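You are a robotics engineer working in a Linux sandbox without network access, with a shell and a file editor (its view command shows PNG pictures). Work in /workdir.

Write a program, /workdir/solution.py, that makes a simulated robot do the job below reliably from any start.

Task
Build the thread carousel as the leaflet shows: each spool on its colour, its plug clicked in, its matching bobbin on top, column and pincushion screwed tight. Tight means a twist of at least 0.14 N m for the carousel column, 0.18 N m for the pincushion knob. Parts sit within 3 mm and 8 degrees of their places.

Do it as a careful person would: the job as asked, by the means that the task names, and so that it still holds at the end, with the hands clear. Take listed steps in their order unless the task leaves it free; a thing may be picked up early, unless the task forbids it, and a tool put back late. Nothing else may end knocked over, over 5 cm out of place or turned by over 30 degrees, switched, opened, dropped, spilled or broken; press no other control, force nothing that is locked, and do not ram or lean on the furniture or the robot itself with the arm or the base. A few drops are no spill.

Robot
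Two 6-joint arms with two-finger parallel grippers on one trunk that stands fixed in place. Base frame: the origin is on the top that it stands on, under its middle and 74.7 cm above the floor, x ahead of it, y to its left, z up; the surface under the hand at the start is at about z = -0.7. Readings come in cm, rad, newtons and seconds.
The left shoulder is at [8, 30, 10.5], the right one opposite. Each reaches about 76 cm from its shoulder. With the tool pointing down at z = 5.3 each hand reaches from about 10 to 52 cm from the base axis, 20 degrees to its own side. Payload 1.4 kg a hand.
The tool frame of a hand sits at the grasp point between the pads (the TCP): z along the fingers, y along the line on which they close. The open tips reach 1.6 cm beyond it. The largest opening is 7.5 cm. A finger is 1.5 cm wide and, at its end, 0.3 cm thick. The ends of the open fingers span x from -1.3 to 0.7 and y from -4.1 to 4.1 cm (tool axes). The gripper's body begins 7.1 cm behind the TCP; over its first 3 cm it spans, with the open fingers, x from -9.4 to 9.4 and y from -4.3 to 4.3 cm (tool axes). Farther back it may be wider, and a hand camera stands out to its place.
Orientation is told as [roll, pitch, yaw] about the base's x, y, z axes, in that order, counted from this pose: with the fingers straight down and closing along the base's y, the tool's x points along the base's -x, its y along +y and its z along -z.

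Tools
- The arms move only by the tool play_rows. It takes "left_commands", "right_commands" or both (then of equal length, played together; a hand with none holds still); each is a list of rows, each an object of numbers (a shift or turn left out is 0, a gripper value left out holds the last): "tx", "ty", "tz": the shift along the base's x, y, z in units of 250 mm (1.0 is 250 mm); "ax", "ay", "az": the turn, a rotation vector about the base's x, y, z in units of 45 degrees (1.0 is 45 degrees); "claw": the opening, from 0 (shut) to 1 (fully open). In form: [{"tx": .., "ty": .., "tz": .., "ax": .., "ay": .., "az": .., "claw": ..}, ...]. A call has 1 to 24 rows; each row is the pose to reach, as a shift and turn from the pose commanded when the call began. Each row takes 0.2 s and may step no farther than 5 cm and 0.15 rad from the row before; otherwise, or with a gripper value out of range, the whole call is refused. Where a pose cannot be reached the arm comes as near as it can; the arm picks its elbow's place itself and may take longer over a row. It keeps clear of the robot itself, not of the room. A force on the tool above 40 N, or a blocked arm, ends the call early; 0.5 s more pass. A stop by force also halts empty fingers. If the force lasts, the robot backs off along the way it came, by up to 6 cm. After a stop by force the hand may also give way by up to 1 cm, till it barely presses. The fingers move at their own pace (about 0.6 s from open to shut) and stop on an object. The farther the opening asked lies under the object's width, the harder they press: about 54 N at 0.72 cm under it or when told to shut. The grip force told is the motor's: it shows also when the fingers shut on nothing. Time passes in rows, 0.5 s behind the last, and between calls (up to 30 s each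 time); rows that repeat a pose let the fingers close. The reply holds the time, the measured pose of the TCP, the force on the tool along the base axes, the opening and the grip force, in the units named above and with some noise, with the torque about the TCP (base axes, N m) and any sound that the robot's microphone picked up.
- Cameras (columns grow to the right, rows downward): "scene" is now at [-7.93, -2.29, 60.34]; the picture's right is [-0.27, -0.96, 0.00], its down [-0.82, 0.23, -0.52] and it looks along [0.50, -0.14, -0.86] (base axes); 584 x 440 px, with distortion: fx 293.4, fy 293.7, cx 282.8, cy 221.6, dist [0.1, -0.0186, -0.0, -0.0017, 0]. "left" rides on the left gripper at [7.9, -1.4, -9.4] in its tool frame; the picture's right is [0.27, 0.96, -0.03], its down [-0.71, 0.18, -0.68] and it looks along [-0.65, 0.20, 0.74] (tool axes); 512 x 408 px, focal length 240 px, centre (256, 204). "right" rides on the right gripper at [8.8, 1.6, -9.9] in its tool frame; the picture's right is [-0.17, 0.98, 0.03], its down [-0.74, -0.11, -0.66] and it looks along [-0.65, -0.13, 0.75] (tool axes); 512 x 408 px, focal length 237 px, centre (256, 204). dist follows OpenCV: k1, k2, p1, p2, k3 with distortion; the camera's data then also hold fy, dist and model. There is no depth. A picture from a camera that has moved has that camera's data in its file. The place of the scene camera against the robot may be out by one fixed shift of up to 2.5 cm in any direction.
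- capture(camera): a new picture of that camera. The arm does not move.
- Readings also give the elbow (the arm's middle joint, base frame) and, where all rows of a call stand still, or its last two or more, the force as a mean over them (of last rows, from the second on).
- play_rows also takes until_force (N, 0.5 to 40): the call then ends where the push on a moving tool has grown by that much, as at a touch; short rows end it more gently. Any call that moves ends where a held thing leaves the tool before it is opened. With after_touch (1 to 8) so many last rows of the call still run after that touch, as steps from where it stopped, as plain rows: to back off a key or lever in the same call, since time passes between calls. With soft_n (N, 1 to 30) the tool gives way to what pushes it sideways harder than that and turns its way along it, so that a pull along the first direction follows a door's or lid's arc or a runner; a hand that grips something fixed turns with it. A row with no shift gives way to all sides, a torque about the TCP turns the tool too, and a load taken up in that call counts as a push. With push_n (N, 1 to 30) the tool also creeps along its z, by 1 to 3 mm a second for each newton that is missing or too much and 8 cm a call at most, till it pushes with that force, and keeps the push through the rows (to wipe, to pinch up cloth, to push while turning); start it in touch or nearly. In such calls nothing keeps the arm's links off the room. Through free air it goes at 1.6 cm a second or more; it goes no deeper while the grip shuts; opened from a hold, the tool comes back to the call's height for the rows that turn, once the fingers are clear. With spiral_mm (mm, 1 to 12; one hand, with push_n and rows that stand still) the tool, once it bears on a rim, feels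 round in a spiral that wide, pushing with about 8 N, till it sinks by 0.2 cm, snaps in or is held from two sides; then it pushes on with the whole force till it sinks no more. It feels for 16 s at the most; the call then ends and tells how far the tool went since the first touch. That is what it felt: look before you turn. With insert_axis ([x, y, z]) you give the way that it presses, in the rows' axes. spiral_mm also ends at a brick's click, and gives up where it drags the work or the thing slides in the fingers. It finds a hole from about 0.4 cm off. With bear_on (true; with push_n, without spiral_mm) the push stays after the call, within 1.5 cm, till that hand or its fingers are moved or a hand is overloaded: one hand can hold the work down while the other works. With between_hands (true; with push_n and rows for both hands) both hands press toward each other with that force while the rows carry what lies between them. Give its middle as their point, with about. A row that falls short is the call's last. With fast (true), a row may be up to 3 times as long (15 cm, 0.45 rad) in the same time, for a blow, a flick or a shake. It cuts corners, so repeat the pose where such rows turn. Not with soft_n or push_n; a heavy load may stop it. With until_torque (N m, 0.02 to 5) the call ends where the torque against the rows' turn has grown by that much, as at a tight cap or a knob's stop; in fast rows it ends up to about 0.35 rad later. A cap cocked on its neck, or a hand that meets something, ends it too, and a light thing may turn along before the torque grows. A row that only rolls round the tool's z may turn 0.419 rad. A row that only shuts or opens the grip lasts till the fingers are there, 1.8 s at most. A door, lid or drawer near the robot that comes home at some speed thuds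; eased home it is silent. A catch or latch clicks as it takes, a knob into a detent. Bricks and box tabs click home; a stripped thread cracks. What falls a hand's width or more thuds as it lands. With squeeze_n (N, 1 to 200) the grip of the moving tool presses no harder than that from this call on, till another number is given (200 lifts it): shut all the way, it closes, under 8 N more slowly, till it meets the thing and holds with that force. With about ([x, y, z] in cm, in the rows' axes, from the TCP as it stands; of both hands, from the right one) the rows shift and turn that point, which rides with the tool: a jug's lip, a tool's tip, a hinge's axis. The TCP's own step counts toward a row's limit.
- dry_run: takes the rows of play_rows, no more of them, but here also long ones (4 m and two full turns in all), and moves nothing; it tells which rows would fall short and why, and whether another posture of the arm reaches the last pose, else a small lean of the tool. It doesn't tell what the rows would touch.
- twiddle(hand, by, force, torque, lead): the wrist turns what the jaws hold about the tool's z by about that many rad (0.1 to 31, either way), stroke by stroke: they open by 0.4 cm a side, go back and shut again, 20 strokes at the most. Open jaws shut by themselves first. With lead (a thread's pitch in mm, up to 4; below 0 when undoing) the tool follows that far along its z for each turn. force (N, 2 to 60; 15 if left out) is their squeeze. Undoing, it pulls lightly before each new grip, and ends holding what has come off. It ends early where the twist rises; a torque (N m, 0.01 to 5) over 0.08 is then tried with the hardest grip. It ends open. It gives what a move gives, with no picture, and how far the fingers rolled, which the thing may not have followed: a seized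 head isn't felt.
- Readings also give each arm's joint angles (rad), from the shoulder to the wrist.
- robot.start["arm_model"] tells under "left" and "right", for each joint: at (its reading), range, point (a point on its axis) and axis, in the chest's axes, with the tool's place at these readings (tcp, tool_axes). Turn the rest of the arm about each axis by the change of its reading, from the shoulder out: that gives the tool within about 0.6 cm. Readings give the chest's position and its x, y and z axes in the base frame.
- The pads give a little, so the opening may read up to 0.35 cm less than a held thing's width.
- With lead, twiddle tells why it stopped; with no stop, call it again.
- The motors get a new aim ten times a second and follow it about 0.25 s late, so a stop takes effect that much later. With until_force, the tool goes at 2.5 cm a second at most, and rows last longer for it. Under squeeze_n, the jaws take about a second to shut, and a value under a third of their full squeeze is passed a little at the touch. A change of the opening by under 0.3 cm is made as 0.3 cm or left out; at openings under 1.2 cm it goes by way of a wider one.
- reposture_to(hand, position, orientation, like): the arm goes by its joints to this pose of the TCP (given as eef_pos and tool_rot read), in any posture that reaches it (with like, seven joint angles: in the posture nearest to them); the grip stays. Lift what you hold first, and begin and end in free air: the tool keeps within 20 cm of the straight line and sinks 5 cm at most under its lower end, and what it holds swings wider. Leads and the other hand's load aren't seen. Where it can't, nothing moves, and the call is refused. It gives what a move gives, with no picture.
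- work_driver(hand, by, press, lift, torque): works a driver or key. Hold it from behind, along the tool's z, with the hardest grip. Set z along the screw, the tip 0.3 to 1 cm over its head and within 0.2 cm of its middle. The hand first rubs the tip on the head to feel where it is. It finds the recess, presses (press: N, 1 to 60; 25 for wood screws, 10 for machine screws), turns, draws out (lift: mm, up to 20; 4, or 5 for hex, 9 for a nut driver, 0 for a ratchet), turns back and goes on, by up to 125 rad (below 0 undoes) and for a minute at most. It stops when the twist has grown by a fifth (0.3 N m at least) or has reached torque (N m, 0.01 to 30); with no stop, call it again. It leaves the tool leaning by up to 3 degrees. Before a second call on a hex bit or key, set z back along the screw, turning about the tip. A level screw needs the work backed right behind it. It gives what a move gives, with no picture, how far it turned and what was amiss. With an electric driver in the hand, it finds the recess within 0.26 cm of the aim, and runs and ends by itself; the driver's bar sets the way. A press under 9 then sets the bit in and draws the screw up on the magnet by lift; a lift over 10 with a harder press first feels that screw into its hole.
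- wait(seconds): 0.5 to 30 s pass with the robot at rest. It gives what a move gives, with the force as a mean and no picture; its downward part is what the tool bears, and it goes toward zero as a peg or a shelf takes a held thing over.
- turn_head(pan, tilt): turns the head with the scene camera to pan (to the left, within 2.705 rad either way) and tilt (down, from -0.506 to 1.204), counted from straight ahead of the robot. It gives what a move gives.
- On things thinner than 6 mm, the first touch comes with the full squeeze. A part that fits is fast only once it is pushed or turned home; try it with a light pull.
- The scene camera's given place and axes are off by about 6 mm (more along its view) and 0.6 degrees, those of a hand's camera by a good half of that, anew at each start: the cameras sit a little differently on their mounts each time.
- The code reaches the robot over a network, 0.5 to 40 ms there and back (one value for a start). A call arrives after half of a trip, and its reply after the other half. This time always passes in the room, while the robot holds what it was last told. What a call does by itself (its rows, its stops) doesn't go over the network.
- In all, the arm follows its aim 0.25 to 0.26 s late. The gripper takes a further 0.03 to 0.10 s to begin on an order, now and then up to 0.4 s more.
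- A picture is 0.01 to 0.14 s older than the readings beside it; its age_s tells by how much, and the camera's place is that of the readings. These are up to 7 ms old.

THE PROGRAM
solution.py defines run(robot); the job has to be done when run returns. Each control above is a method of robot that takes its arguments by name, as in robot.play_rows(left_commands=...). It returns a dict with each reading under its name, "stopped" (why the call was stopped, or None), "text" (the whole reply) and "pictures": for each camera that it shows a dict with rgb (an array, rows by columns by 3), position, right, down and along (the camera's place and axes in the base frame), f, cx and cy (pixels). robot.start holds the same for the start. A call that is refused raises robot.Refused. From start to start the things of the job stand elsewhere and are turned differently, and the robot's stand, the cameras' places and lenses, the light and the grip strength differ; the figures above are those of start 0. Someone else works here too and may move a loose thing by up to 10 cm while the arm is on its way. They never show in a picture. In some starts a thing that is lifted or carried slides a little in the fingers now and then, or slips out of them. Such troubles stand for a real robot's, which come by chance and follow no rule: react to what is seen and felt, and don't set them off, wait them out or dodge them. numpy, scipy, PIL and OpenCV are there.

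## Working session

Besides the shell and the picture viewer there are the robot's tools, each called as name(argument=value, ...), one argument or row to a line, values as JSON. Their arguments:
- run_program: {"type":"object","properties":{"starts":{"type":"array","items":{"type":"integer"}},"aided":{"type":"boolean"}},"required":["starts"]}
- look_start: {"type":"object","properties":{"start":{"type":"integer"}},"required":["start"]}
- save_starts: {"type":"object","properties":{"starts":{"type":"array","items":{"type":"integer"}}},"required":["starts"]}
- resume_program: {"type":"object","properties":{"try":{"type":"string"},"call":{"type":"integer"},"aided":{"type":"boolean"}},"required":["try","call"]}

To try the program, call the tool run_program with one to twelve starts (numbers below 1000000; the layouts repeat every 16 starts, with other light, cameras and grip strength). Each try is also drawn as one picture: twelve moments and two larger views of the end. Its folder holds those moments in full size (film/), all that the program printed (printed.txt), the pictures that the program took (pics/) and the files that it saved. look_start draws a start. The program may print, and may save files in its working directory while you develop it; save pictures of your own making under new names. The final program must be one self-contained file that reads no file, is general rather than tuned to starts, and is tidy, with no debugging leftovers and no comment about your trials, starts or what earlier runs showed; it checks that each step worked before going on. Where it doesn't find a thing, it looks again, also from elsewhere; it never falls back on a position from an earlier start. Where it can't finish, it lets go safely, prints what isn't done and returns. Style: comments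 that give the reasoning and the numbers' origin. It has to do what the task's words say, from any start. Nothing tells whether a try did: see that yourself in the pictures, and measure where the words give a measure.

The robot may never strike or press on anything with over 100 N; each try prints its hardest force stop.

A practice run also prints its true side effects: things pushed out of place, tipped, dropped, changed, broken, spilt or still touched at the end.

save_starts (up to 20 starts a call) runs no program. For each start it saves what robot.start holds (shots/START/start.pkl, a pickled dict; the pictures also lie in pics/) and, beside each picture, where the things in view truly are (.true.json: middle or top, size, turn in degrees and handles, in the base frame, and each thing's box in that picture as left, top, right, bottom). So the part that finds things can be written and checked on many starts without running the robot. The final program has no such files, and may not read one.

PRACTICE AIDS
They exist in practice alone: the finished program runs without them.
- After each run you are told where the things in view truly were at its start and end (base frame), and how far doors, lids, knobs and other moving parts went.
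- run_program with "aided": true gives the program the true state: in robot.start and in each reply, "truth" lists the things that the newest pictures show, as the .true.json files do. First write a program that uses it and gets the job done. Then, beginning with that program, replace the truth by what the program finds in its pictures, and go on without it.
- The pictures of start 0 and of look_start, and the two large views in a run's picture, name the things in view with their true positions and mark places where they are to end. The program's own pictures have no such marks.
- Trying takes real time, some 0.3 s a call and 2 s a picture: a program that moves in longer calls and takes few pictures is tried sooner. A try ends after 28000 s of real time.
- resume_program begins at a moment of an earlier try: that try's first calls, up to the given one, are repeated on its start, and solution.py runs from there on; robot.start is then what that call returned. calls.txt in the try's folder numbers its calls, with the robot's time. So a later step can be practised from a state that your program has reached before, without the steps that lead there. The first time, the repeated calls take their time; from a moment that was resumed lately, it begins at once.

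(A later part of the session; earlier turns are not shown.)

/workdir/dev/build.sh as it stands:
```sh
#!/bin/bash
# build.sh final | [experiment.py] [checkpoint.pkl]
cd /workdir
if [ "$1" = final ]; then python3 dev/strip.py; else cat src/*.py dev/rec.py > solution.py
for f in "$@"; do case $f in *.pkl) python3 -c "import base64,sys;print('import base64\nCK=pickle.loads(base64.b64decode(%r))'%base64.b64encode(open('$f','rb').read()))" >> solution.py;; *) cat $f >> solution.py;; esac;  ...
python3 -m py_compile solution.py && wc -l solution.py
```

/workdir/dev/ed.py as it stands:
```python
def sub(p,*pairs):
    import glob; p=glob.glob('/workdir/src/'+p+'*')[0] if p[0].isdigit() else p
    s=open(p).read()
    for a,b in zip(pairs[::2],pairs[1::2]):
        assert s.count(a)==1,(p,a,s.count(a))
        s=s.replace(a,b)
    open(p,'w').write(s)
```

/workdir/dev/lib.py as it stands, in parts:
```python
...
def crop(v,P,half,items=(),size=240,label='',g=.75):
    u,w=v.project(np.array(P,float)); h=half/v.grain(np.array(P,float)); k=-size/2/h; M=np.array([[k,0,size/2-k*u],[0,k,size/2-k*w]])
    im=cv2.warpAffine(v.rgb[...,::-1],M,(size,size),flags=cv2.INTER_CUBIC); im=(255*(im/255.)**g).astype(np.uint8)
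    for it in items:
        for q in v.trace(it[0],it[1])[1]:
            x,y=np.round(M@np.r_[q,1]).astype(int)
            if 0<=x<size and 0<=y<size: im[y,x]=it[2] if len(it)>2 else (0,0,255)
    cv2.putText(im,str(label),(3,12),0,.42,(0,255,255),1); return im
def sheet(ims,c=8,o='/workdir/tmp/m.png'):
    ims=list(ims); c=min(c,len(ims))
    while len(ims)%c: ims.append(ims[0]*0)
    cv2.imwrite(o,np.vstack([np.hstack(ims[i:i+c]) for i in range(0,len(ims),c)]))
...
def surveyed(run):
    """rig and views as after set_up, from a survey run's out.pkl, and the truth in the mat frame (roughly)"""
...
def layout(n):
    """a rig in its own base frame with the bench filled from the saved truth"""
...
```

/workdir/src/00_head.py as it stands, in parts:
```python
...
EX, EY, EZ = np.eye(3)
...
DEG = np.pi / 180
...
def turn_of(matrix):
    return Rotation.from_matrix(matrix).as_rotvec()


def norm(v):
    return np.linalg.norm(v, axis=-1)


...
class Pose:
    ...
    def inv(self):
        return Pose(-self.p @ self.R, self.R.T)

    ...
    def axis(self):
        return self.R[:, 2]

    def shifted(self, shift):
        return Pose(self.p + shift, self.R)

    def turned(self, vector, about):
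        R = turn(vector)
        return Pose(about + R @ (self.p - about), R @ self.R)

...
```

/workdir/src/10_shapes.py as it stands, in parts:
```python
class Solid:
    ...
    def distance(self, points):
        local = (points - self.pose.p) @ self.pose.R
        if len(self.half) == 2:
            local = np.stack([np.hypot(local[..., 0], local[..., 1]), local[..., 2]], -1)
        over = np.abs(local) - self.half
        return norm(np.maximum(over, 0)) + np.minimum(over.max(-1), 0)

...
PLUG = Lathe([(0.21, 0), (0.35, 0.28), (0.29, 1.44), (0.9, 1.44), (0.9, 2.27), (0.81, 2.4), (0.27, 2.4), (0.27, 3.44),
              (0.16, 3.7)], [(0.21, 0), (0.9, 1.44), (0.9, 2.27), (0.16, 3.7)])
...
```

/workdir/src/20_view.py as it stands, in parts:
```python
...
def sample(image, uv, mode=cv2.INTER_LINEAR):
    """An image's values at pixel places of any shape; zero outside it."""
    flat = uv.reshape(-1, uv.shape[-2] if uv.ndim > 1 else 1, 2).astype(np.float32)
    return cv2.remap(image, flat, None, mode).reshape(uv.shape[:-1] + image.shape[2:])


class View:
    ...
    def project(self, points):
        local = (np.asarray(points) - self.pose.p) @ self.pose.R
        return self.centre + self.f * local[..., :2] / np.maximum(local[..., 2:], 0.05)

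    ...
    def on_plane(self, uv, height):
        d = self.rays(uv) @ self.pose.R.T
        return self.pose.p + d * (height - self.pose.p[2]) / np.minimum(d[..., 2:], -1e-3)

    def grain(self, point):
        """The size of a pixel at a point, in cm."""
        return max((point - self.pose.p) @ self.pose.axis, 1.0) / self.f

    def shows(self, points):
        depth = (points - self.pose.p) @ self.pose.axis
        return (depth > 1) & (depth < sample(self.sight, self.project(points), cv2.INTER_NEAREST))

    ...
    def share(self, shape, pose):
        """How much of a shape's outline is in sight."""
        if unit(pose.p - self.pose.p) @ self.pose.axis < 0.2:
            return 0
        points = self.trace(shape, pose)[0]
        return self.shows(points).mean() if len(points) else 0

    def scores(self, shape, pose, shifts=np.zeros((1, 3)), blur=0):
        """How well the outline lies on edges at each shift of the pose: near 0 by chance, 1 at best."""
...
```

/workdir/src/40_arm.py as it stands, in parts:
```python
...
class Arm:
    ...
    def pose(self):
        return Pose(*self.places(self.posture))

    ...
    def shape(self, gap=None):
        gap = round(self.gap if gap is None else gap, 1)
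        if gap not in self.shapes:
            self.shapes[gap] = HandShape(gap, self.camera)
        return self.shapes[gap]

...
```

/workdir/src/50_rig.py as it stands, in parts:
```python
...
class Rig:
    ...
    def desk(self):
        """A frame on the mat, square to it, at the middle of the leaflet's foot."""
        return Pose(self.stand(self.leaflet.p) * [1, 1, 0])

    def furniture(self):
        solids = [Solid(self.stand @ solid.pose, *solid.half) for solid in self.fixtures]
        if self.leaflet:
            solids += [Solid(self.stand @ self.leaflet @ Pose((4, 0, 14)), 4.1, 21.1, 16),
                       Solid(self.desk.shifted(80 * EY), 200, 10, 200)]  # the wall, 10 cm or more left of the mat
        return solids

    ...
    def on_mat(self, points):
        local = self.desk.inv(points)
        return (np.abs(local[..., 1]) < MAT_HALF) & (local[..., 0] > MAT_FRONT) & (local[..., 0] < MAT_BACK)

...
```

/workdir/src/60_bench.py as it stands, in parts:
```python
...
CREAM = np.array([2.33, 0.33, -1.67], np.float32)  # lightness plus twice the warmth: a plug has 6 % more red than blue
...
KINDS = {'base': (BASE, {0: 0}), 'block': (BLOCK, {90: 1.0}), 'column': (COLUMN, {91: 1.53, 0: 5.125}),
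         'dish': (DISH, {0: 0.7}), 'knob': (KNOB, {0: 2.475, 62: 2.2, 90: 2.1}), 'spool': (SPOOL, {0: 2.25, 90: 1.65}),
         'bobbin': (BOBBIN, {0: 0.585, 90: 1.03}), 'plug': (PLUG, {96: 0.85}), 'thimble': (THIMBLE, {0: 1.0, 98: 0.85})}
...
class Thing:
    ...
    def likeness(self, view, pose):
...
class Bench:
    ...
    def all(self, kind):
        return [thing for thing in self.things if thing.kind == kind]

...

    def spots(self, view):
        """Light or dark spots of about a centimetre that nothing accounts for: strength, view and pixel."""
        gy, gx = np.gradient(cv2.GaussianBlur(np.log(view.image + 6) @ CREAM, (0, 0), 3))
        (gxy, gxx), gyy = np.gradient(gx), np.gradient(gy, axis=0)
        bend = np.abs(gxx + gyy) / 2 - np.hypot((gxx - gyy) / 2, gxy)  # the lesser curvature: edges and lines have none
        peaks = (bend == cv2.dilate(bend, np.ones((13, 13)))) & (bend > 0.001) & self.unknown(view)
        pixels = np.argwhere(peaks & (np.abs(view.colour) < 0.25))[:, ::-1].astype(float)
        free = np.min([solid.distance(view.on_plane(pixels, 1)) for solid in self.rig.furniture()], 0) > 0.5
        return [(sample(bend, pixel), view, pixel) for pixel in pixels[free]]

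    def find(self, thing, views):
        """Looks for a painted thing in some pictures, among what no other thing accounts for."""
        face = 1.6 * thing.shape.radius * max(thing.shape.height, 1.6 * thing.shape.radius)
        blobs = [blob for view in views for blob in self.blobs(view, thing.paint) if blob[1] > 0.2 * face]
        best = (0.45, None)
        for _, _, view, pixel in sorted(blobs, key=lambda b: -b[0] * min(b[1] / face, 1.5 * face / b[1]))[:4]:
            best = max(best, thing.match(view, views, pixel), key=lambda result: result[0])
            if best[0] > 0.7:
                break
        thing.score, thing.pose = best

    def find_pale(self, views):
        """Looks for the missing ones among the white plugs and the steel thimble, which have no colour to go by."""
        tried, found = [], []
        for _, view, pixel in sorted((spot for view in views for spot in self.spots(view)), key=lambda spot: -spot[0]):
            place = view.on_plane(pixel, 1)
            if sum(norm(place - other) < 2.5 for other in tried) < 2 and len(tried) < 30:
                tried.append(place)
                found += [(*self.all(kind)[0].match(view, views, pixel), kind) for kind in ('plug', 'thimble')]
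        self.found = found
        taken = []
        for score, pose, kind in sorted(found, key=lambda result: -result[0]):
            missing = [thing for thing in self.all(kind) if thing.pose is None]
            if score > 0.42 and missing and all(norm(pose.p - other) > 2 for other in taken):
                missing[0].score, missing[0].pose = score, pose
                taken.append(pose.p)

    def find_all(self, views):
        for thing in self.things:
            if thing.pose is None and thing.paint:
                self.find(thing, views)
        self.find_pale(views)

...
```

```bash
cd /workdir && W=120 dev/n 022 'File|\^|carousel|follow|grip|sighted|inspect' | tail -150
```

```text
[29 615s] push 33 .4 [-2.7, -.1, 26.4] [-.12 .24 -.7] []
[33 619s] height .669 .052
[33 619s] CHECKPOINT 478 before 7 green plug
[39 628s] plan plug 2.616 left 1.082 1.534 60.0 None
[49 643s] at grasp [.09 -.01 -.1]
[50 644s] gap 1.62 57.2
[55 651s] align [.18 -.09 2.78] [-.03 .02 1.]
[57 653s] align [-.03 .09 -.03] [.01 -.01 1.]
[59 657s] entered 0 [.05 .11 -.81] [.6, .5, 7.5]
[61 661s] sunk [.02 -.03 .53] [1.9, .8, 1.0]
[64 663s] height plug .829 .457 [([24.1, -3.0, 6.6], -87.0, 0), ([15.6, 3.5, 6.8], 63.0, 1), ([22.2, 3.3, 6.6], 73.0, 0)
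[64 663s] press .754 right
[73 677s] height .62 .214 [.13 .16 .08]
[75 680s] push 10 .4 [.9, 1.2, 8.8] [-.11 -.11 -.19] []
[76 680s] reply play_rows None {'heard': 'snap'}
[76 681s] push 17 .4 [.2, -.1, 12.9] [-.07 -.12 -.46] ['snap']
[80 685s] height .628 .098
[80 685s] CHECKPOINT 525 before 8 blue plug
[83 689s] plan plug 3.257 right .874 .579 110.0 [29.2 -37.31 .9]
[90 700s] at grasp [-.05 -.06 .04]
[91 702s] gap 1.66 57.2
[104 713s] plan plug 1.737 right .881 .856 -60.0 None
[114 728s] at grasp [. .08 .04]
[115 729s] gap 1.62 56.7
[122 738s] align [.1 -.16 2.69] [.01 .01 1.]
[124 740s] align [.15 -.04 .04] [-.01 -.01 1.]
[126 743s] align [-.05 -.1 -.11] [.01 .01 1.]
[128 745s] align [.08 -.05 .01] [-. -. 1.]
[130 750s] entered 0 [.08 -.17 -.9] [-1.2, 2.6, 5.1]
[132 753s] sunk [.05 -.05 .45] [-.5, 1.0, .1]
[135 755s] height plug .613 .524 [([24.1, -3.0, 6.6], -87.0, 0), ([15.6, 3.6, 6.6], 62.0, 0), ([22.2, 3.3, 6.6], 73.0, 0
[135 755s] press .739 left
[144 764s] height .691 .488 [.14 .05 .04]
[146 767s] push 10 .4 [.2, -.2, 9.0] [-.12 .02 -.12] []
[147 767s] reply play_rows None {'heard': 'snap'}
[147 769s] push 17 .4 [.4, -3.8, 14.2] [-.07 .07 -.58] ['snap']
[151 773s] height .687 .022
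[151 773s] CHECKPOINT 596 before 9 red bobbin
[151 773s] plan red bobbin .962 left .443 .519 -20.0 None
[158 782s] at grasp [-.01 .06 .09]
[159 784s] gap 1.94 57.3
[164 787s] align [-.01 .17 2.57] [. .01 1.]
[166 790s] align [-.07 .01 -.13] [. -. 1.]
[167 793s] entered 0 [-. .01 -.72] [.8, -1.3, .8]
[168 795s] sunk [-.01 -.03 .01] [1.6, -2.6, 2.8]
[171 797s] height red bobbin .737 -.013 [([24.0, -3.1, 7.7], -166.0, 0)]
[171 797s] CHECKPOINT 616 before 10 yellow bobbin
[171 797s] plan yellow bobbin 1.205 left .527 .678 -20.0 None
[180 812s] at grasp [-.05 -.11 .01]
[181 813s] gap 1.94 56.6
[186 816s] align [.27 -.39 2.69] [-. .01 1.]
[189 822s] align [-.02 .03 .03] [-. -. 1.]
[190 826s] entered 0 [.03 -.03 -.61] [-.7, -.4, .2]
[191 828s] sunk [.06 -.06 .02] [-.5, -.4, 1.1]
[194 830s] height yellow bobbin .765 .017 [([24.0, -3.1, 7.7], -166.0, 0), ([22.3, 3.2, 7.7], 147.0, 0)]
[194 830s] CHECKPOINT 639 before 11 green bobbin
[194 830s] plan green bobbin 1.14 left .612 .528 -20.0 None
[204 844s] at grasp [-.02 -.02 .09]
[205 845s] gap 1.94 57.3
[211 849s] align [.17 -.55 3.15] [-. .03 1.]
[214 854s] align [.01 -.01 -.02] [-.01 .01 1.]
[215 858s] entered 0 [.02 -.03 -.65] [-.3, .3, .4]
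[216 860s] sunk [.06 -.05 .03] [-.8, -.9, .5]
[219 862s] height green bobbin .633 .009 [([24.0, -3.1, 7.7], -166.0, 0), ([22.3, 3.2, 7.7], 147.0, 0), ([15.7, 3.6, 7.7
[219 862s] CHECKPOINT 664 before 12 blue bobbin
[219 862s] plan blue bobbin 1.114 left .442 .672 -20.0 None
[229 877s] at grasp [.03 .2 .01]
[230 878s] gap 1.94 57.5
[235 883s] align [.16 -.2 3.05] [. .01 1.]
[238 889s] align [-.06 .04 -.15] [. -.01 1.]
[239 892s] entered 0 [-.01 .04 -.73] [-.2, .7, -.1]
[240 894s] sunk [-. -.05 .03] [.3, -.2, 1.1]
[243 896s] height blue bobbin .721 .022 [([24.0, -3.1, 7.7], -166.0, 0), ([22.3, 3.2, 7.7], 147.0, 0), ([15.7, 3.6, 7.7]
[243 896s] CHECKPOINT 688 before 13 thimble
[243 896s] plan thimble 1.445 right .82 .625 -30.0 None
[254 914s] at grasp [.03 .04 .09]
[255 915s] gap 1.69 57.0
[261 920s] align [.05 -.07 3.22] [-.01 -. 1.]
[263 923s] align [-.09 -. .05] [.01 .01 1.]
[264 927s] entered 0 [-.09 .04 -.79] [-.1, -1.7, .4]
[265 929s] sunk [-.01 .07 -.02] [1.7, .9, 1.5]
[268 931s] height thimble .607 .009 [([18.6, -6.7, 2.7], 108.0, 0)]
[268 931s] CHECKPOINT 713 before 14 dish
[268 931s] plan dish .941 right .443 .498 -20.0 None
[276 943s] at grasp [.04 -.03 .12]
[277 945s] gap 5.69 57.2
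[283 949s] align [.18 -.23 2.29] [-.01 . 1.]
[286 954s] align [.03 -.06 -.11] [-. .01 1.]
[287 958s] entered 0 [.05 -.05 -.88] [.5, 2.3, .6]
[288 960s] sunk [.04 -.05 -.01] [.7, 2.4, 3.2]
[291 962s] height dish .74 -.004 [([18.8, -1.2, 11.1], 24.0, 0)]
[291 962s] CHECKPOINT 736 before 15 knob
[291 962s] plan knob .932 left .443 .489 -20.0 None
[302 979s] at grasp [.07 .01 .09]
[303 981s] gap 4.07 56.6
[308 984s] align [.4 .35 2.65] [-.01 .01 1.]
[311 990s] align [. .01 -.09] [. -. 1.]
[312 993s] entered 0 [-.04 .04 -.36] [.6, -.4, 1.6]
[313 994s] sunk [-.05 .03 .69] [.6, -.2, 2.4]
[316 997s] height knob .867 .661 []
[316 997s] stroke right [-.17 . -.98] 175.0
[328 1008s] height .843 .758 [] [([18.8, -1.1, 1.8], -2.0, 0)]
[329 1011s] settled [.05 -.07 -.08]
[331 1019s] turned 174.756 4.1 13.7 [.0, .09, .09] [1. -. -3. 10. 1. 16.]
[334 1023s] height .857 .686 [] [([18.8, -1.1, 1.8], -2.0, 0)]
[335 1025s] settled [.06 .08 -.04]
[337 1034s] turned 175.154 4.1 13.4 [.02, -.02, .11] [-1. -1. -2. 7. 5. 6.]
[340 1037s] height .865 .632 [] [([18.8, -1.1, 1.8], -2.0, 0)]
[341 1040s] settled [.05 .01 .01]
[343 1050s] turned 174.797 4.1 13.8 [-.1, .15, .16] [-6. 3. -4. 9. 10. 8.]
[346 1054s] height .849 .557 [] [([18.8, -1.1, 1.8], -2.0, 0)]
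[347 1056s] settled [. .01 .03]
[349 1064s] turned 174.939 4.1 14.2 [.02, .05, .12] [. -. -. 5. 5. 12.]
[352 1067s] height .849 .496 [] [([18.8, -1.1, 1.8], -2.0, 0)]
[353 1070s] settled [-. .1 -.01]
[355 1079s] turned 174.856 4.1 13.9 [-.1, .16, .16] [-2. 5. -7. 12. 10. 11.]
[358 1082s] height .851 .439 [] [([18.8, -1.1, 1.8], -2.0, 0)]
[359 1085s] settled [. .03 -.03]
[361 1095s] turned 175.092 4.1 13.5 [-.01, .13, .05] [-1. . -3. 8. 7. 8.]
[364 1098s] height .858 .382 [] [([18.8, -1.1, 1.8], -2.0, 0)]
[365 1101s] settled [.04 . .03]
[367 1110s] turned 174.862 4.1 14.3 [-.07, .0, .09] [-1. 5. -6. 13. 5. 12.]
[370 1114s] height .84 .324 [] [([18.8, -1.1, 1.8], -2.0, 0)]
[371 1117s] settled [-.07 -.04 -.01]
[373 1126s] turned 174.785 4.1 14.1 [-.08, .16, .11] [-2. 3. -4. 10. 10. 12.]
[376 1130s] height .857 .238 [] [([18.8, -1.1, 1.8], -2.0, 0)]
[377 1132s] settled [-.03 -.06 -.01]
[379 1140s] turned 174.878 4.1 14.0 [-.07, .06, .14] [-5. 2. -4. 10. 11. 8.]
[382 1143s] height .841 .213 [] [([18.8, -1.1, 1.8], -2.0, 0)]
[383 1146s] settled [-.08 -.01 -.03]
[386 1155s] turned 174.814 4.1 14.4 [.16, .07, .1] [-1. -1. -. 7. 8. 12.]
[389 1158s] height .832 .108 [] [([18.8, -1.1, 1.8], -2.0, 0)]
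[390 1161s] settled [-.04 .03 -.06]
[392 1169s] turned 175.058 4.1 13.6 [.08, -.05, .13] [. -4. 2. 2. 9. 10.]
[395 1172s] height .832 .057 [] [([18.8, -1.1, 1.8], -2.0, 0)]
[397 1178s] settled [-.08 -.05 .]
[399 1186s] turned 174.867 4.1 13.4 [.0, .08, .09] [2. -1. 1. 6. 6. 14.]
[402 1190s] height .833 .014 [] [([18.8, -1.1, 1.8], -2.0, 0)]
[403 1193s] settled [.04 -.03 -.05]
[405 1195s] reply play_rows stopped in row 10 (right hand): the torque grew by the amount asked; the commanded pose is n
[405 1198s] the right arm stopped: stopped in row 10 (right hand): the torque grew by the amount asked; the commanded po
[405 1198s] turned 67.27 4.1 12.8 [.03, -.06, -.06] [. . . . . .]
[407 1200s] tighten [-.01, -.11, .16] [-4. -13. 6. 16. 10. 29.]
[408 1200s] tighten [.0, .08, .35] [-5. -14. 8. 16. -4. 39.]
[409 1201s] tighten [-.26, .09, .42] [-5. -13. 8. 17. -1. 48.]
[410 1202s] tighten [.01, .31, .34] [-6. -12. 5. 17. -4. 48.]
[411 1202s] tighten [-.18, .06, .43] [-4. -12. 4. 16. -4. 57.]
[415 1210s] lag [-1. -2. -1. -3. 3. 5.]
[416 1210s] height .85 .017 [] [([18.8, -1.1, 1.8], -2.0, 0)]
[419 1213s] CHECKPOINT 864 end
```

```bash
cd /workdir && W=160 dev/n 022 'File|\^|carousel|follow|grip|sighted|inspect' | head -30; python3 -c "
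import cv2;im=cv2.imread('runs/022_start10/film.png');print(im.shape);h=im.shape[0];cv2.imwrite('tmp/m.png',im[int(h*.55):])"; cat runs/022_start10/printed.txt
```

```text
[0 579s] CHECKPOINT 445 before 5 red plug
[0 579s] press .776 left
[7 587s] height .634 .074 [-.05 -.07 -.04]
[9 590s] push 10 .4 [.4, -.4, 10.3] [.07 .13 -.] []
[10 592s] push 17 .4 [1.9, -3.1, 17.1] [.01 .14 -.08] []
[11 593s] push 23 .4 [-.1, -.9, 21.9] [. .16 -.18] []
[12 595s] push 28 .4 [-.5, .0, 26.0] [-.07 .26 -.34] []
[13 597s] push 33 .4 [.1, -2.1, 28.2] [-.08 .3 -.74] []
[17 600s] height .731 .037
[17 600s] CHECKPOINT 462 before 6 yellow plug
[17 600s] press .746 left
[23 605s] height .739 .051 [-.03 .02 .04]
[25 608s] push 10 .4 [1.0, -2.6, 10.6] [-. . -.02] []
[26 610s] push 17 .4 [1.6, -3.0, 17.2] [.01 .03 -.12] []
[27 612s] push 23 .4 [-1.0, 1.0, 21.0] [-.02 .04 -.18] []
[28 613s] push 28 .4 [-.8, 1.8, 22.6] [-.07 .12 -.45] []
[29 615s] push 33 .4 [-2.7, -.1, 26.4] [-.12 .24 -.7] []
[33 619s] height .669 .052
[33 619s] CHECKPOINT 478 before 7 green plug
[39 628s] plan plug 2.616 left 1.082 1.534 60.0 None
[49 643s] at grasp [.09 -.01 -.1]
[50 644s] gap 1.62 57.2
[55 651s] align [.18 -.09 2.78] [-.03 .02 1.]
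[57 653s] align [-.03 .09 -.03] [.01 -.01 1.]
[59 657s] entered 0 [.05 .11 -.81] [.6, .5, 7.5]
[61 661s] sunk [.02 -.03 .53] [1.9, .8, 1.0]
[64 663s] height plug .829 .457 [([24.1, -3.0, 6.6], -87.0, 0), ([15.6, 3.5, 6.8], 63.0, 1), ([22.2, 3.3, 6.6], 73.0, 0)]
[64 663s] press .754 right
[73 677s] height .62 .214 [.13 .16 .08]
[75 680s] push 10 .4 [.9, 1.2, 8.8] [-.11 -.11 -.19] []
(1000, 1280, 3)
real 866 in calls 829 cpu 39 calls 419
```

View /workdir/tmp/m.png

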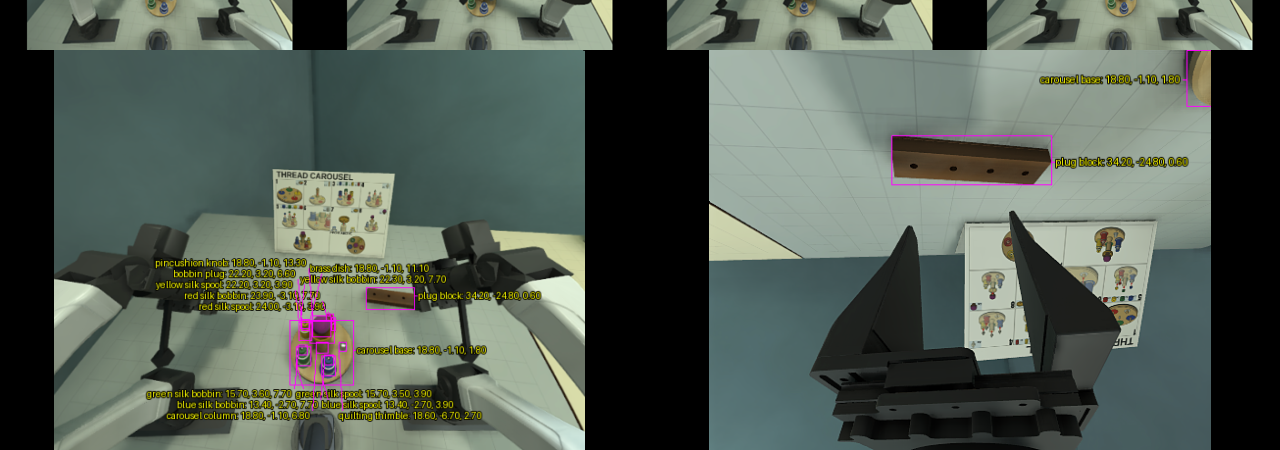

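```bash
cd /workdir && cat > tmp/a.py <<'E'
exec(open('/workdir/dev/lib.py').read())
rig,views,T=surveyed('runs/009_start139'); ims=[]
print(rig.stand.p,turn_of(rig.stand.R)/DEG,rig.desk.p)
for t in T:
    if t['name']=='bobbin plug':
        p=rig.stand(np.array(t['centre'])); print(t['centre'],rig.desk.inv(p),rig.on_mat(p),[(k,bool(v.shows(p))) for k,v in enumerate(views) if (abs(v.project(p)-[256,204])<[256,204]).all()])
L=[]
for n in range(16):
    r=layout(n); P=np.array([r.desk.inv(t.pose.p) for t in r.bench.things if t.pose]); L.append(P); print(n,P.min(0)[:2].round(),P.max(0)[:2].round(),[r.desk.inv(a.foot)[:2].round() for a in r.arms],len(P))
sheet([cv2.resize(v.rgb[...,::-1],None,fx=.7,fy=.7) for v in views if v.arm.side=='right'],4)
E
python3 tmp/a.py
```

```text
[1.28 2.92 0.48] [ 0.   0.  -5.3] [ 55.45 -10.98  -0.  ]
[26.2, -52.7, 0.2] [-32.95 -40.99   0.68] True [(6, True), (7, True), (8, False), (11, False)]
[39.4, -25.7, 0.2] [-17.31 -15.32   0.68] True [(1, False), (3, False), (6, True), (7, True), (8, True), (9, False), (10, True), (11, False), (12, True)]
[17.5, -27.5, 0.2] [-39.28 -15.09   0.68] True [(3, False), (4, False), (5, True), (6, True), (7, True), (8, True), (9, False), (10, False), (11, True), (12, True)]
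[46.7, -46.2, 0.2] [-11.94 -36.41   0.68] True [(3, False), (7, True), (9, True)]
0 [-59. -49.] [-21.  23.] [array([-67.,  30.]), array([-67., -30.])] 16
1 [-58. -40.] [-24.  31.] [array([-67.,  30.]), array([-67., -30.])] 16
2 [-57. -22.] [-20.  56.] [array([-67.,  30.]), array([-67., -30.])] 16
3 [-62. -36.] [-15.  36.] [array([-67.,  30.]), array([-67., -30.])] 16
4 [-58. -35.] [-18.  34.] [array([-67.,  30.]), array([-67., -30.])] 16
5 [-61. -36.] [-14.  26.] [array([-67.,  30.]), array([-67., -30.])] 16
6 [-57. -32.] [-24.  45.] [array([-67.,  30.]), array([-67., -30.])] 16
7 [-58. -34.] [-22.  37.] [array([-67.,  30.]), array([-67., -30.])] 16
8 [-58. -44.] [-13.  27.] [array([-67.,  30.]), array([-67., -30.])] 16
9 [-54. -27.] [-18.  52.] [array([-67.,  30.]), array([-67., -30.])] 16
10 [-57. -35.] [-17.  42.] [array([-67.,  30.]), array([-67., -30.])] 16
11 [-64. -53.] [-5. 24.] [array([-67.,  30.]), array([-67., -30.])] 16
12 [-58. -35.] [-14.  38.] [array([-67.,  30.]), array([-67., -30.])] 16
13 [-60. -50.] [-27.  37.] [array([-67.,  30.]), array([-67., -30.])] 16
14 [-60. -33.] [-15.  29.] [array([-67.,  30.]), array([-67., -30.])] 16
15 [-64. -35.] [-11.  48.] [array([-67.,  30.]), array([-67., -30.])] 16
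```

View /workdir/tmp/m.png

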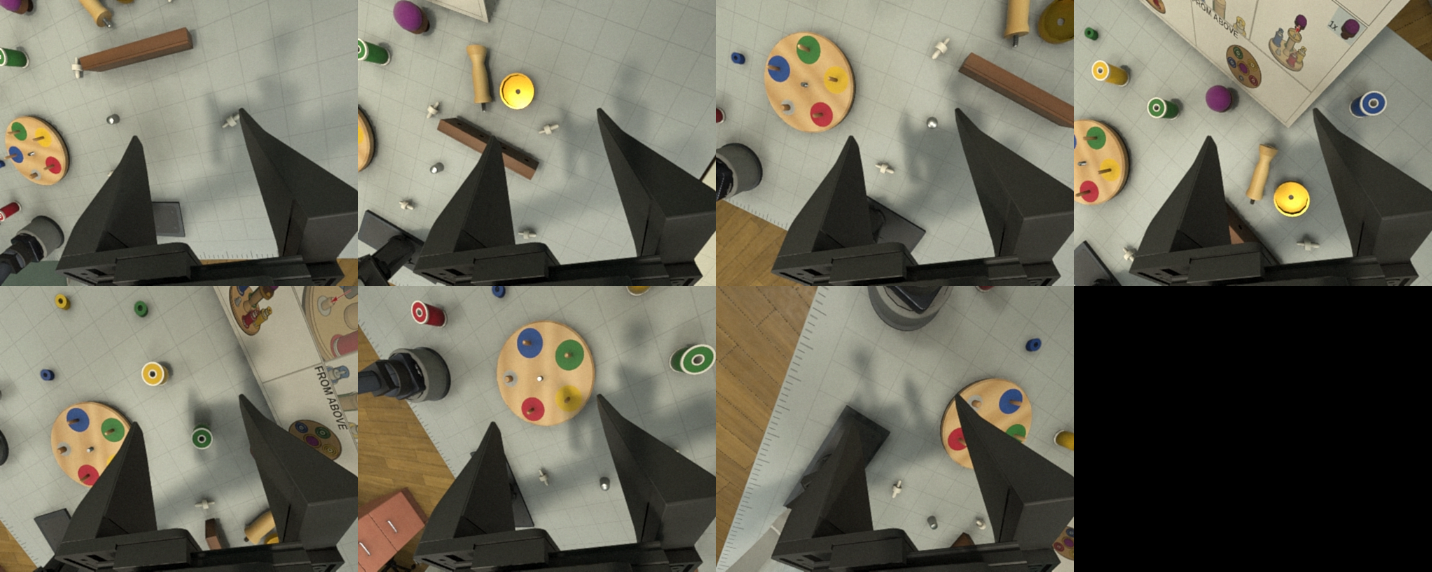

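```bash
cd /workdir && cat > dev/t19.py <<'E'
exec(open('/workdir/dev/lib.py').read())
ims=[]
for run in sorted(glob.glob(sys.argv[1])):
    rig,views,T=surveyed(run); B=rig.bench; t0=time.time(); B.find_all(views); bad=[]
    for t in B.things:
        d=min([norm((rig.stand(np.array(x['centre']))-t.pose.p)[:2]) for x in T if x['name'].endswith(t.kind) and (t.kind not in('spool','bobbin') or t.paint in x['name'])] or [-1]) if t.pose else 99
        if d>.8 or (t.pose and abs(t.pose.axis[2]-np.cos(next(iter(t.tilts))*DEG))>.05): bad.append((str(t),round(d,1)))
    real=[rig.stand(np.array(x['centre'])) for x in T if x['name'] in('bobbin plug','quilting thimble')]
    rank=[next((k//2 for k,f in enumerate(B.found) if norm(f[1].p-p)<1.5),None) for p in real]
    junk=sorted([f for f in B.found if min(norm(f[1].p-p) for p in real)>2.5],key=lambda f:-f[0])
    print(run[5:],f'{time.time()-t0:.0f}s',bad,'min',round(min(t.score for t in B.things if t.pose and t.paint),2),'pale',np.array([t.score for t in B.things if t.pose and not t.paint]),rank,'junk',np.array([f[0] for f in junk[:2]]))
    if bad:
        for f in junk[:16]:
            v=max(views,key=lambda v:v.share(KINDS[f[2]][0],f[1])/v.grain(f[1].p)); ims.append(crop(v,f[1].p,5,[(KINDS[f[2]][0],f[1])],150,f'{f[0]:.2f}'))
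if ims: sheet(ims,8)
E
python3 dev/t19.py 'runs/009_*'
```

```text
009_start128 10s [('base', np.float64(1.7)), ('block', np.float64(2.2)), ('column', np.float64(2.0)), ('dish', np.float64(2.3)), ('knob', np.float64(2.5)), ('red spool', np.float64(1.1)), ('yellow spool', np.float64(1.6)), ('green spool', np.float64(1.4)), ('blue spool', np.float64(1.3)), ('red bobbin', np.float64(1.3)), ('yellow bobbin', np.float64(1.2)), ('green bobbin', np.float64(1.1)), ('blue bobbin', np.float64(1.5)), ('plug', np.float64(2.3)), ('plug', np.float64(1.7)), ('plug', np.float64(2.8)), ('plug', np.float64(2.2)), ('thimble', np.float64(1.7))] min 0.72 pale [0.78 0.72 0.68 0.68 0.63] [None, None, None, None, None] junk [0.68 0.36]
009_start130 11s [('knob', np.float64(1.1)), ('red spool', np.float64(0.9)), ('green spool', np.float64(1.5)), ('blue spool', np.float64(1.2)), ('red bobbin', np.float64(1.2)), ('yellow bobbin', np.float64(0.8)), ('blue bobbin', np.float64(1.2))] min 0.75 pale [0.79 0.77 0.76 0.75 0.63] [2, 9, 8, 16, 7] junk [0.45 0.17]
009_start131 11s [('base', np.float64(1.3)), ('column', np.float64(0.9)), ('dish', np.float64(2.4)), ('knob', np.float64(1.8)), ('red spool', np.float64(1.7)), ('yellow spool', np.float64(2.2)), ('green spool', np.float64(1.5)), ('blue spool', np.float64(2.1)), ('red bobbin', np.float64(2.1)), ('yellow bobbin', np.float64(2.6)), ('green bobbin', np.float64(2.1)), ('blue bobbin', np.float64(1.3)), ('plug', np.float64(0.9)), ('plug', np.float64(1.8)), ('plug', np.float64(2.2)), ('plug', np.float64(1.0))] min 0.76 pale [0.81 0.79 0.78 0.73 0.76] [5, 12, 10, None, 7] junk [0.37 0.19]
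009_start136 10s [('base', np.float64(1.3)), ('column', np.float64(1.8)), ('dish', np.float64(1.8)), ('knob', np.float64(1.7)), ('red spool', np.float64(1.1)), ('yellow spool', np.float64(1.1)), ('green spool', np.float64(1.4)), ('blue spool', np.float64(0.9)), ('red bobbin', np.float64(1.4)), ('yellow bobbin', np.float64(1.0)), ('green bobbin', np.float64(1.3)), ('plug', np.float64(2.1)), ('plug', np.float64(1.2)), ('plug', np.float64(1.4)), ('plug', np.float64(1.4)), ('thimble', np.float64(0.9))] min 0.74 pale [0.78 0.77 0.73 0.67 0.73] [0, 2, 29, 10, 3] junk [0.44 0.39]
009_start139 11s [('base', np.float64(1.1)), ('column', np.float64(2.1)), ('dish', np.float64(2.4)), ('knob', np.float64(1.8)), ('yellow spool', np.float64(1.1)), ('green spool', np.float64(1.5)), ('blue spool', np.float64(2.6)), ('green bobbin', np.float64(0.9)), ('plug', np.float64(1.8)), ('plug', np.float64(1.8)), ('plug', np.float64(34.4)), ('plug', 99), ('thimble', np.float64(1.9))] min 0.73 pale [0.59 0.51 0.49 0.74] [None, None, None, None, None] junk [0.49 0.32]
009_start141 11s [] min 0.71 pale [0.7  0.7  0.68 0.6  0.71] [9, 14, 15, 18, 27] junk [0.27 0.22]
```

View /workdir/tmp/m.png

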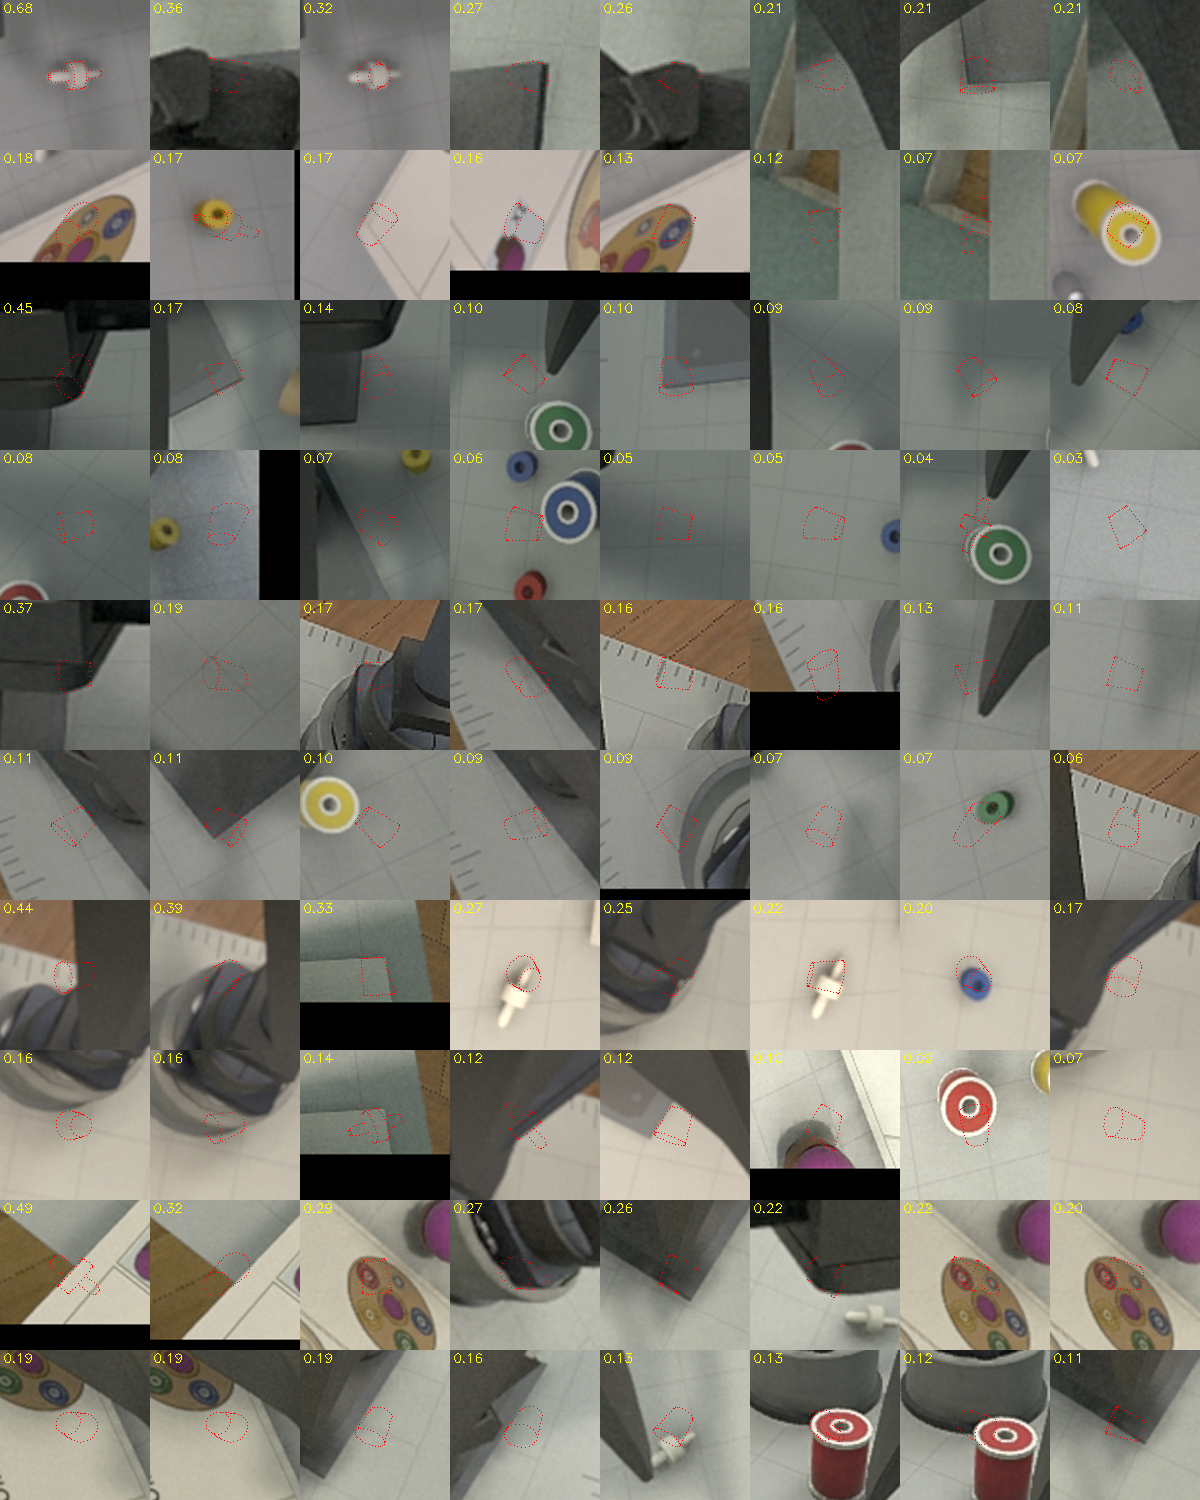

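```bash
cd /workdir && python3 - <<'E'
exec(open('dev/ed.py').read())
s=open('src/60_bench.py').read()
a=s.index('    def spots(self, view):'); b=s.index('    def find(self, thing, views):')
s=s[:a]+'''    def spots(self, views):
        """Light or dark spots of about a centimetre that nothing accounts for, as view and pixel.

        Those come first that show in every picture of their place: a glint on the robot is elsewhere in the next one.
        """
        spots, maps = [], []
        for view in views:
            gy, gx = np.gradient(cv2.GaussianBlur(np.log(view.image + 6) @ CREAM, (0, 0), 3))
            (gxy, gxx), gyy = np.gradient(gx), np.gradient(gy, axis=0)
            bend = np.abs(gxx + gyy) / 2 - np.hypot((gxx - gyy) / 2, gxy)  # the lesser curvature: lines have none
            near, unknown = cv2.dilate(bend, np.ones((13, 13))), self.unknown(view)
            peaks = (bend == near) & (bend > 0.001) & unknown & (np.abs(view.colour) < 0.25)
            spots += [(view, pixel) for pixel in np.argwhere(peaks)[:, ::-1].astype(float)]
            maps.append(np.where(unknown, np.log(np.clip(near / 0.001, 0.3, 6)), 0))
        if not spots:
            return []
        places = np.array([view.on_plane(pixel, 1) for view, pixel in spots])
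        votes = np.array([sample(votes, view.project(places), cv2.INTER_NEAREST) for view, votes in zip(views, maps)])
        worth = votes.sum(0) / ((votes != 0).sum(0) + 1) - [3 * view.grain(place) for (view, _), place in zip(spots, places)]
        free = np.min([solid.distance(places) for solid in self.rig.furniture()], 0) > 0.5
        return [spots[k] for k in np.argsort(-worth) if free[k]]

'''+s[b:]
open('src/60_bench.py','w').write(s)
sub('60',"""        for _, view, pixel in sorted((spot for view in views for spot in self.spots(view)), key=lambda spot: -spot[0]):
""","""        for view, pixel in self.spots(views):
""","len(tried) < 30","len(tried) < 20")
open('dev/lib.py','a').write('''
def align(rig,T):
    """true base frame -> mat frame, from the painted things"""
    P=[(np.array(x['centre']),t.pose.p) for t in rig.bench.things if t.pose and t.kind in('spool','bobbin','dish','base') for x in T if x['name'].endswith(t.kind) and (t.kind not in('spool','bobbin') or t.paint in x['name'])]
    a,b=map(np.array,zip(*P)); mk=lambda x:rig.stand.turned(x[2]*EZ,0*EZ).shifted([x[0],x[1],0])
    return mk(least_squares(lambda x:(mk(x)(a)-b)[:,:2].ravel(),np.zeros(3),loss='cauchy',f_scale=.3).x)
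''')
sub('dev/t19.py',"bad=[]","bad=[]; M=align(rig,T)","norm((rig.stand(","norm((M(","real=[rig.stand(","real=[M(")
E
python3 dev/t19.py 'runs/009_*'
```

```text
009_start128 9s [('plug', 99)] min 0.72 pale [0.78 0.72 0.68 0.63] [1, 9, 7, 3, None] junk [0.21 0.19]
009_start130 10s [] min 0.75 pale [0.79 0.77 0.77 0.74 0.63] [2, 4, 0, 8, 3] junk [0.22 0.22]
009_start131 10s [] min 0.76 pale [0.81 0.79 0.78 0.73 0.76] [0, 3, 5, 2, 14] junk [0.21 0.19]
009_start136 8s [] min 0.74 pale [0.78 0.77 0.73 0.66 0.74] [0, 2, 4, 6, 8] junk [0.2  0.17]
009_start139 9s [] min 0.73 pale [0.6  0.51 0.47 0.47 0.74] [0, 9, 1, 3, 11] junk [0.29 0.22]
009_start141 9s [] min 0.71 pale [0.7  0.7  0.68 0.6  0.71] [4, 2, 0, 7, 6] junk [0.27 0.14]
```

```bash
cd /workdir && cat > tmp/a.py <<'E'
exec(open('/workdir/dev/lib.py').read())
ims=[]
rig,views,T=surveyed('runs/009_start128'); B=rig.bench; B.find_all(views); M=align(rig,T)
p=[M(np.array(x['centre'])) for x in T if x['name'] in('bobbin plug','quilting thimble')][-1]; print(rig.desk.inv(p))
ims+=[crop(v,p,4,[],170,f'{k} {B.unknown(v)[tuple(v.project(p).astype(int)[::-1])]}') for k,v in enumerate(views) if v.shows(p)]
print([k for k,(v,px) in enumerate(B.spots(views)) if norm(v.on_plane(px,1)-p)<2])
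rig,views,T=surveyed('runs/009_start139'); B=rig.bench; B.find_all(views)
for t in B.all('plug'):
    ims+=[crop(v,t.pose.p,3,[(PLUG,t.pose)],170,f'{k} {t.likeness(v,t.pose):.2f} {v.scores(PLUG,t.pose)[0]:.2f}') for k,v in enumerate(views) if v.share(PLUG,t.pose)>.36]
sheet(ims,8)
E
python3 tmp/a.py
```

```text
[  1.65 -35.01   0.42]
[15, 16, 94]
```

View /workdir/tmp/m.png

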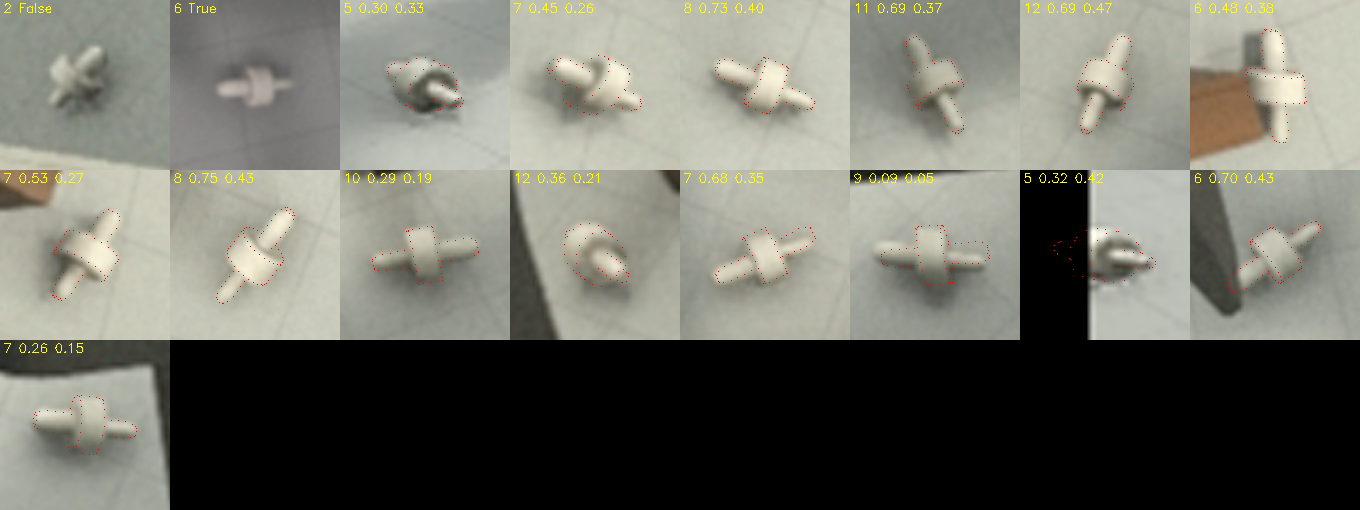

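```bash
cd /workdir && python3 - <<'E'
exec(open('dev/ed.py').read())
sub('60',"""        spots, maps = [], []
""","""        spots, maps, worth = [], [], []
""","""            maps.append(""","""            worth += list(0.4 * np.log(np.minimum(bend[peaks], 0.006)))
            maps.append(""",
"""        worth = votes.sum(0) / ((votes != 0).sum(0) + 1) - [3 * view.grain(place) for (view, _), place in zip(spots, places)]
""","""        worth = worth + votes.sum(0) / ((votes != 0).sum(0) + 1)
""","score > 0.42 and missing","score > 0.36 and missing","len(tried) < 20","len(tried) < 24")
E
cat dev/x_survey.py; dev/build.sh dev/x_survey.py
```

```text
def experiment(robot):
    rig=Rig(robot); views=rig.set_up()
    print(''.join('A' if v.anchored else '-' for v in views), rig.stand(rig.leaflet.p), [(np.min(a.finger_score[0]).round(2).item(), np.abs(a.misses).max().round(1).item()) for a in rig.arms])
    pickle.dump(([(v.arm.side,v.picture,v.pose.p,v.pose.R,v.sight) for v in views],[(P.p,P.R) for P in (rig.stand,rig.leaflet,rig.desk)],[(a.mount.p,a.mount.R,a.offsets,a.camera.p,a.camera.R) for a in rig.arms]),open('out.pkl','wb'))
1876 solution.py
```

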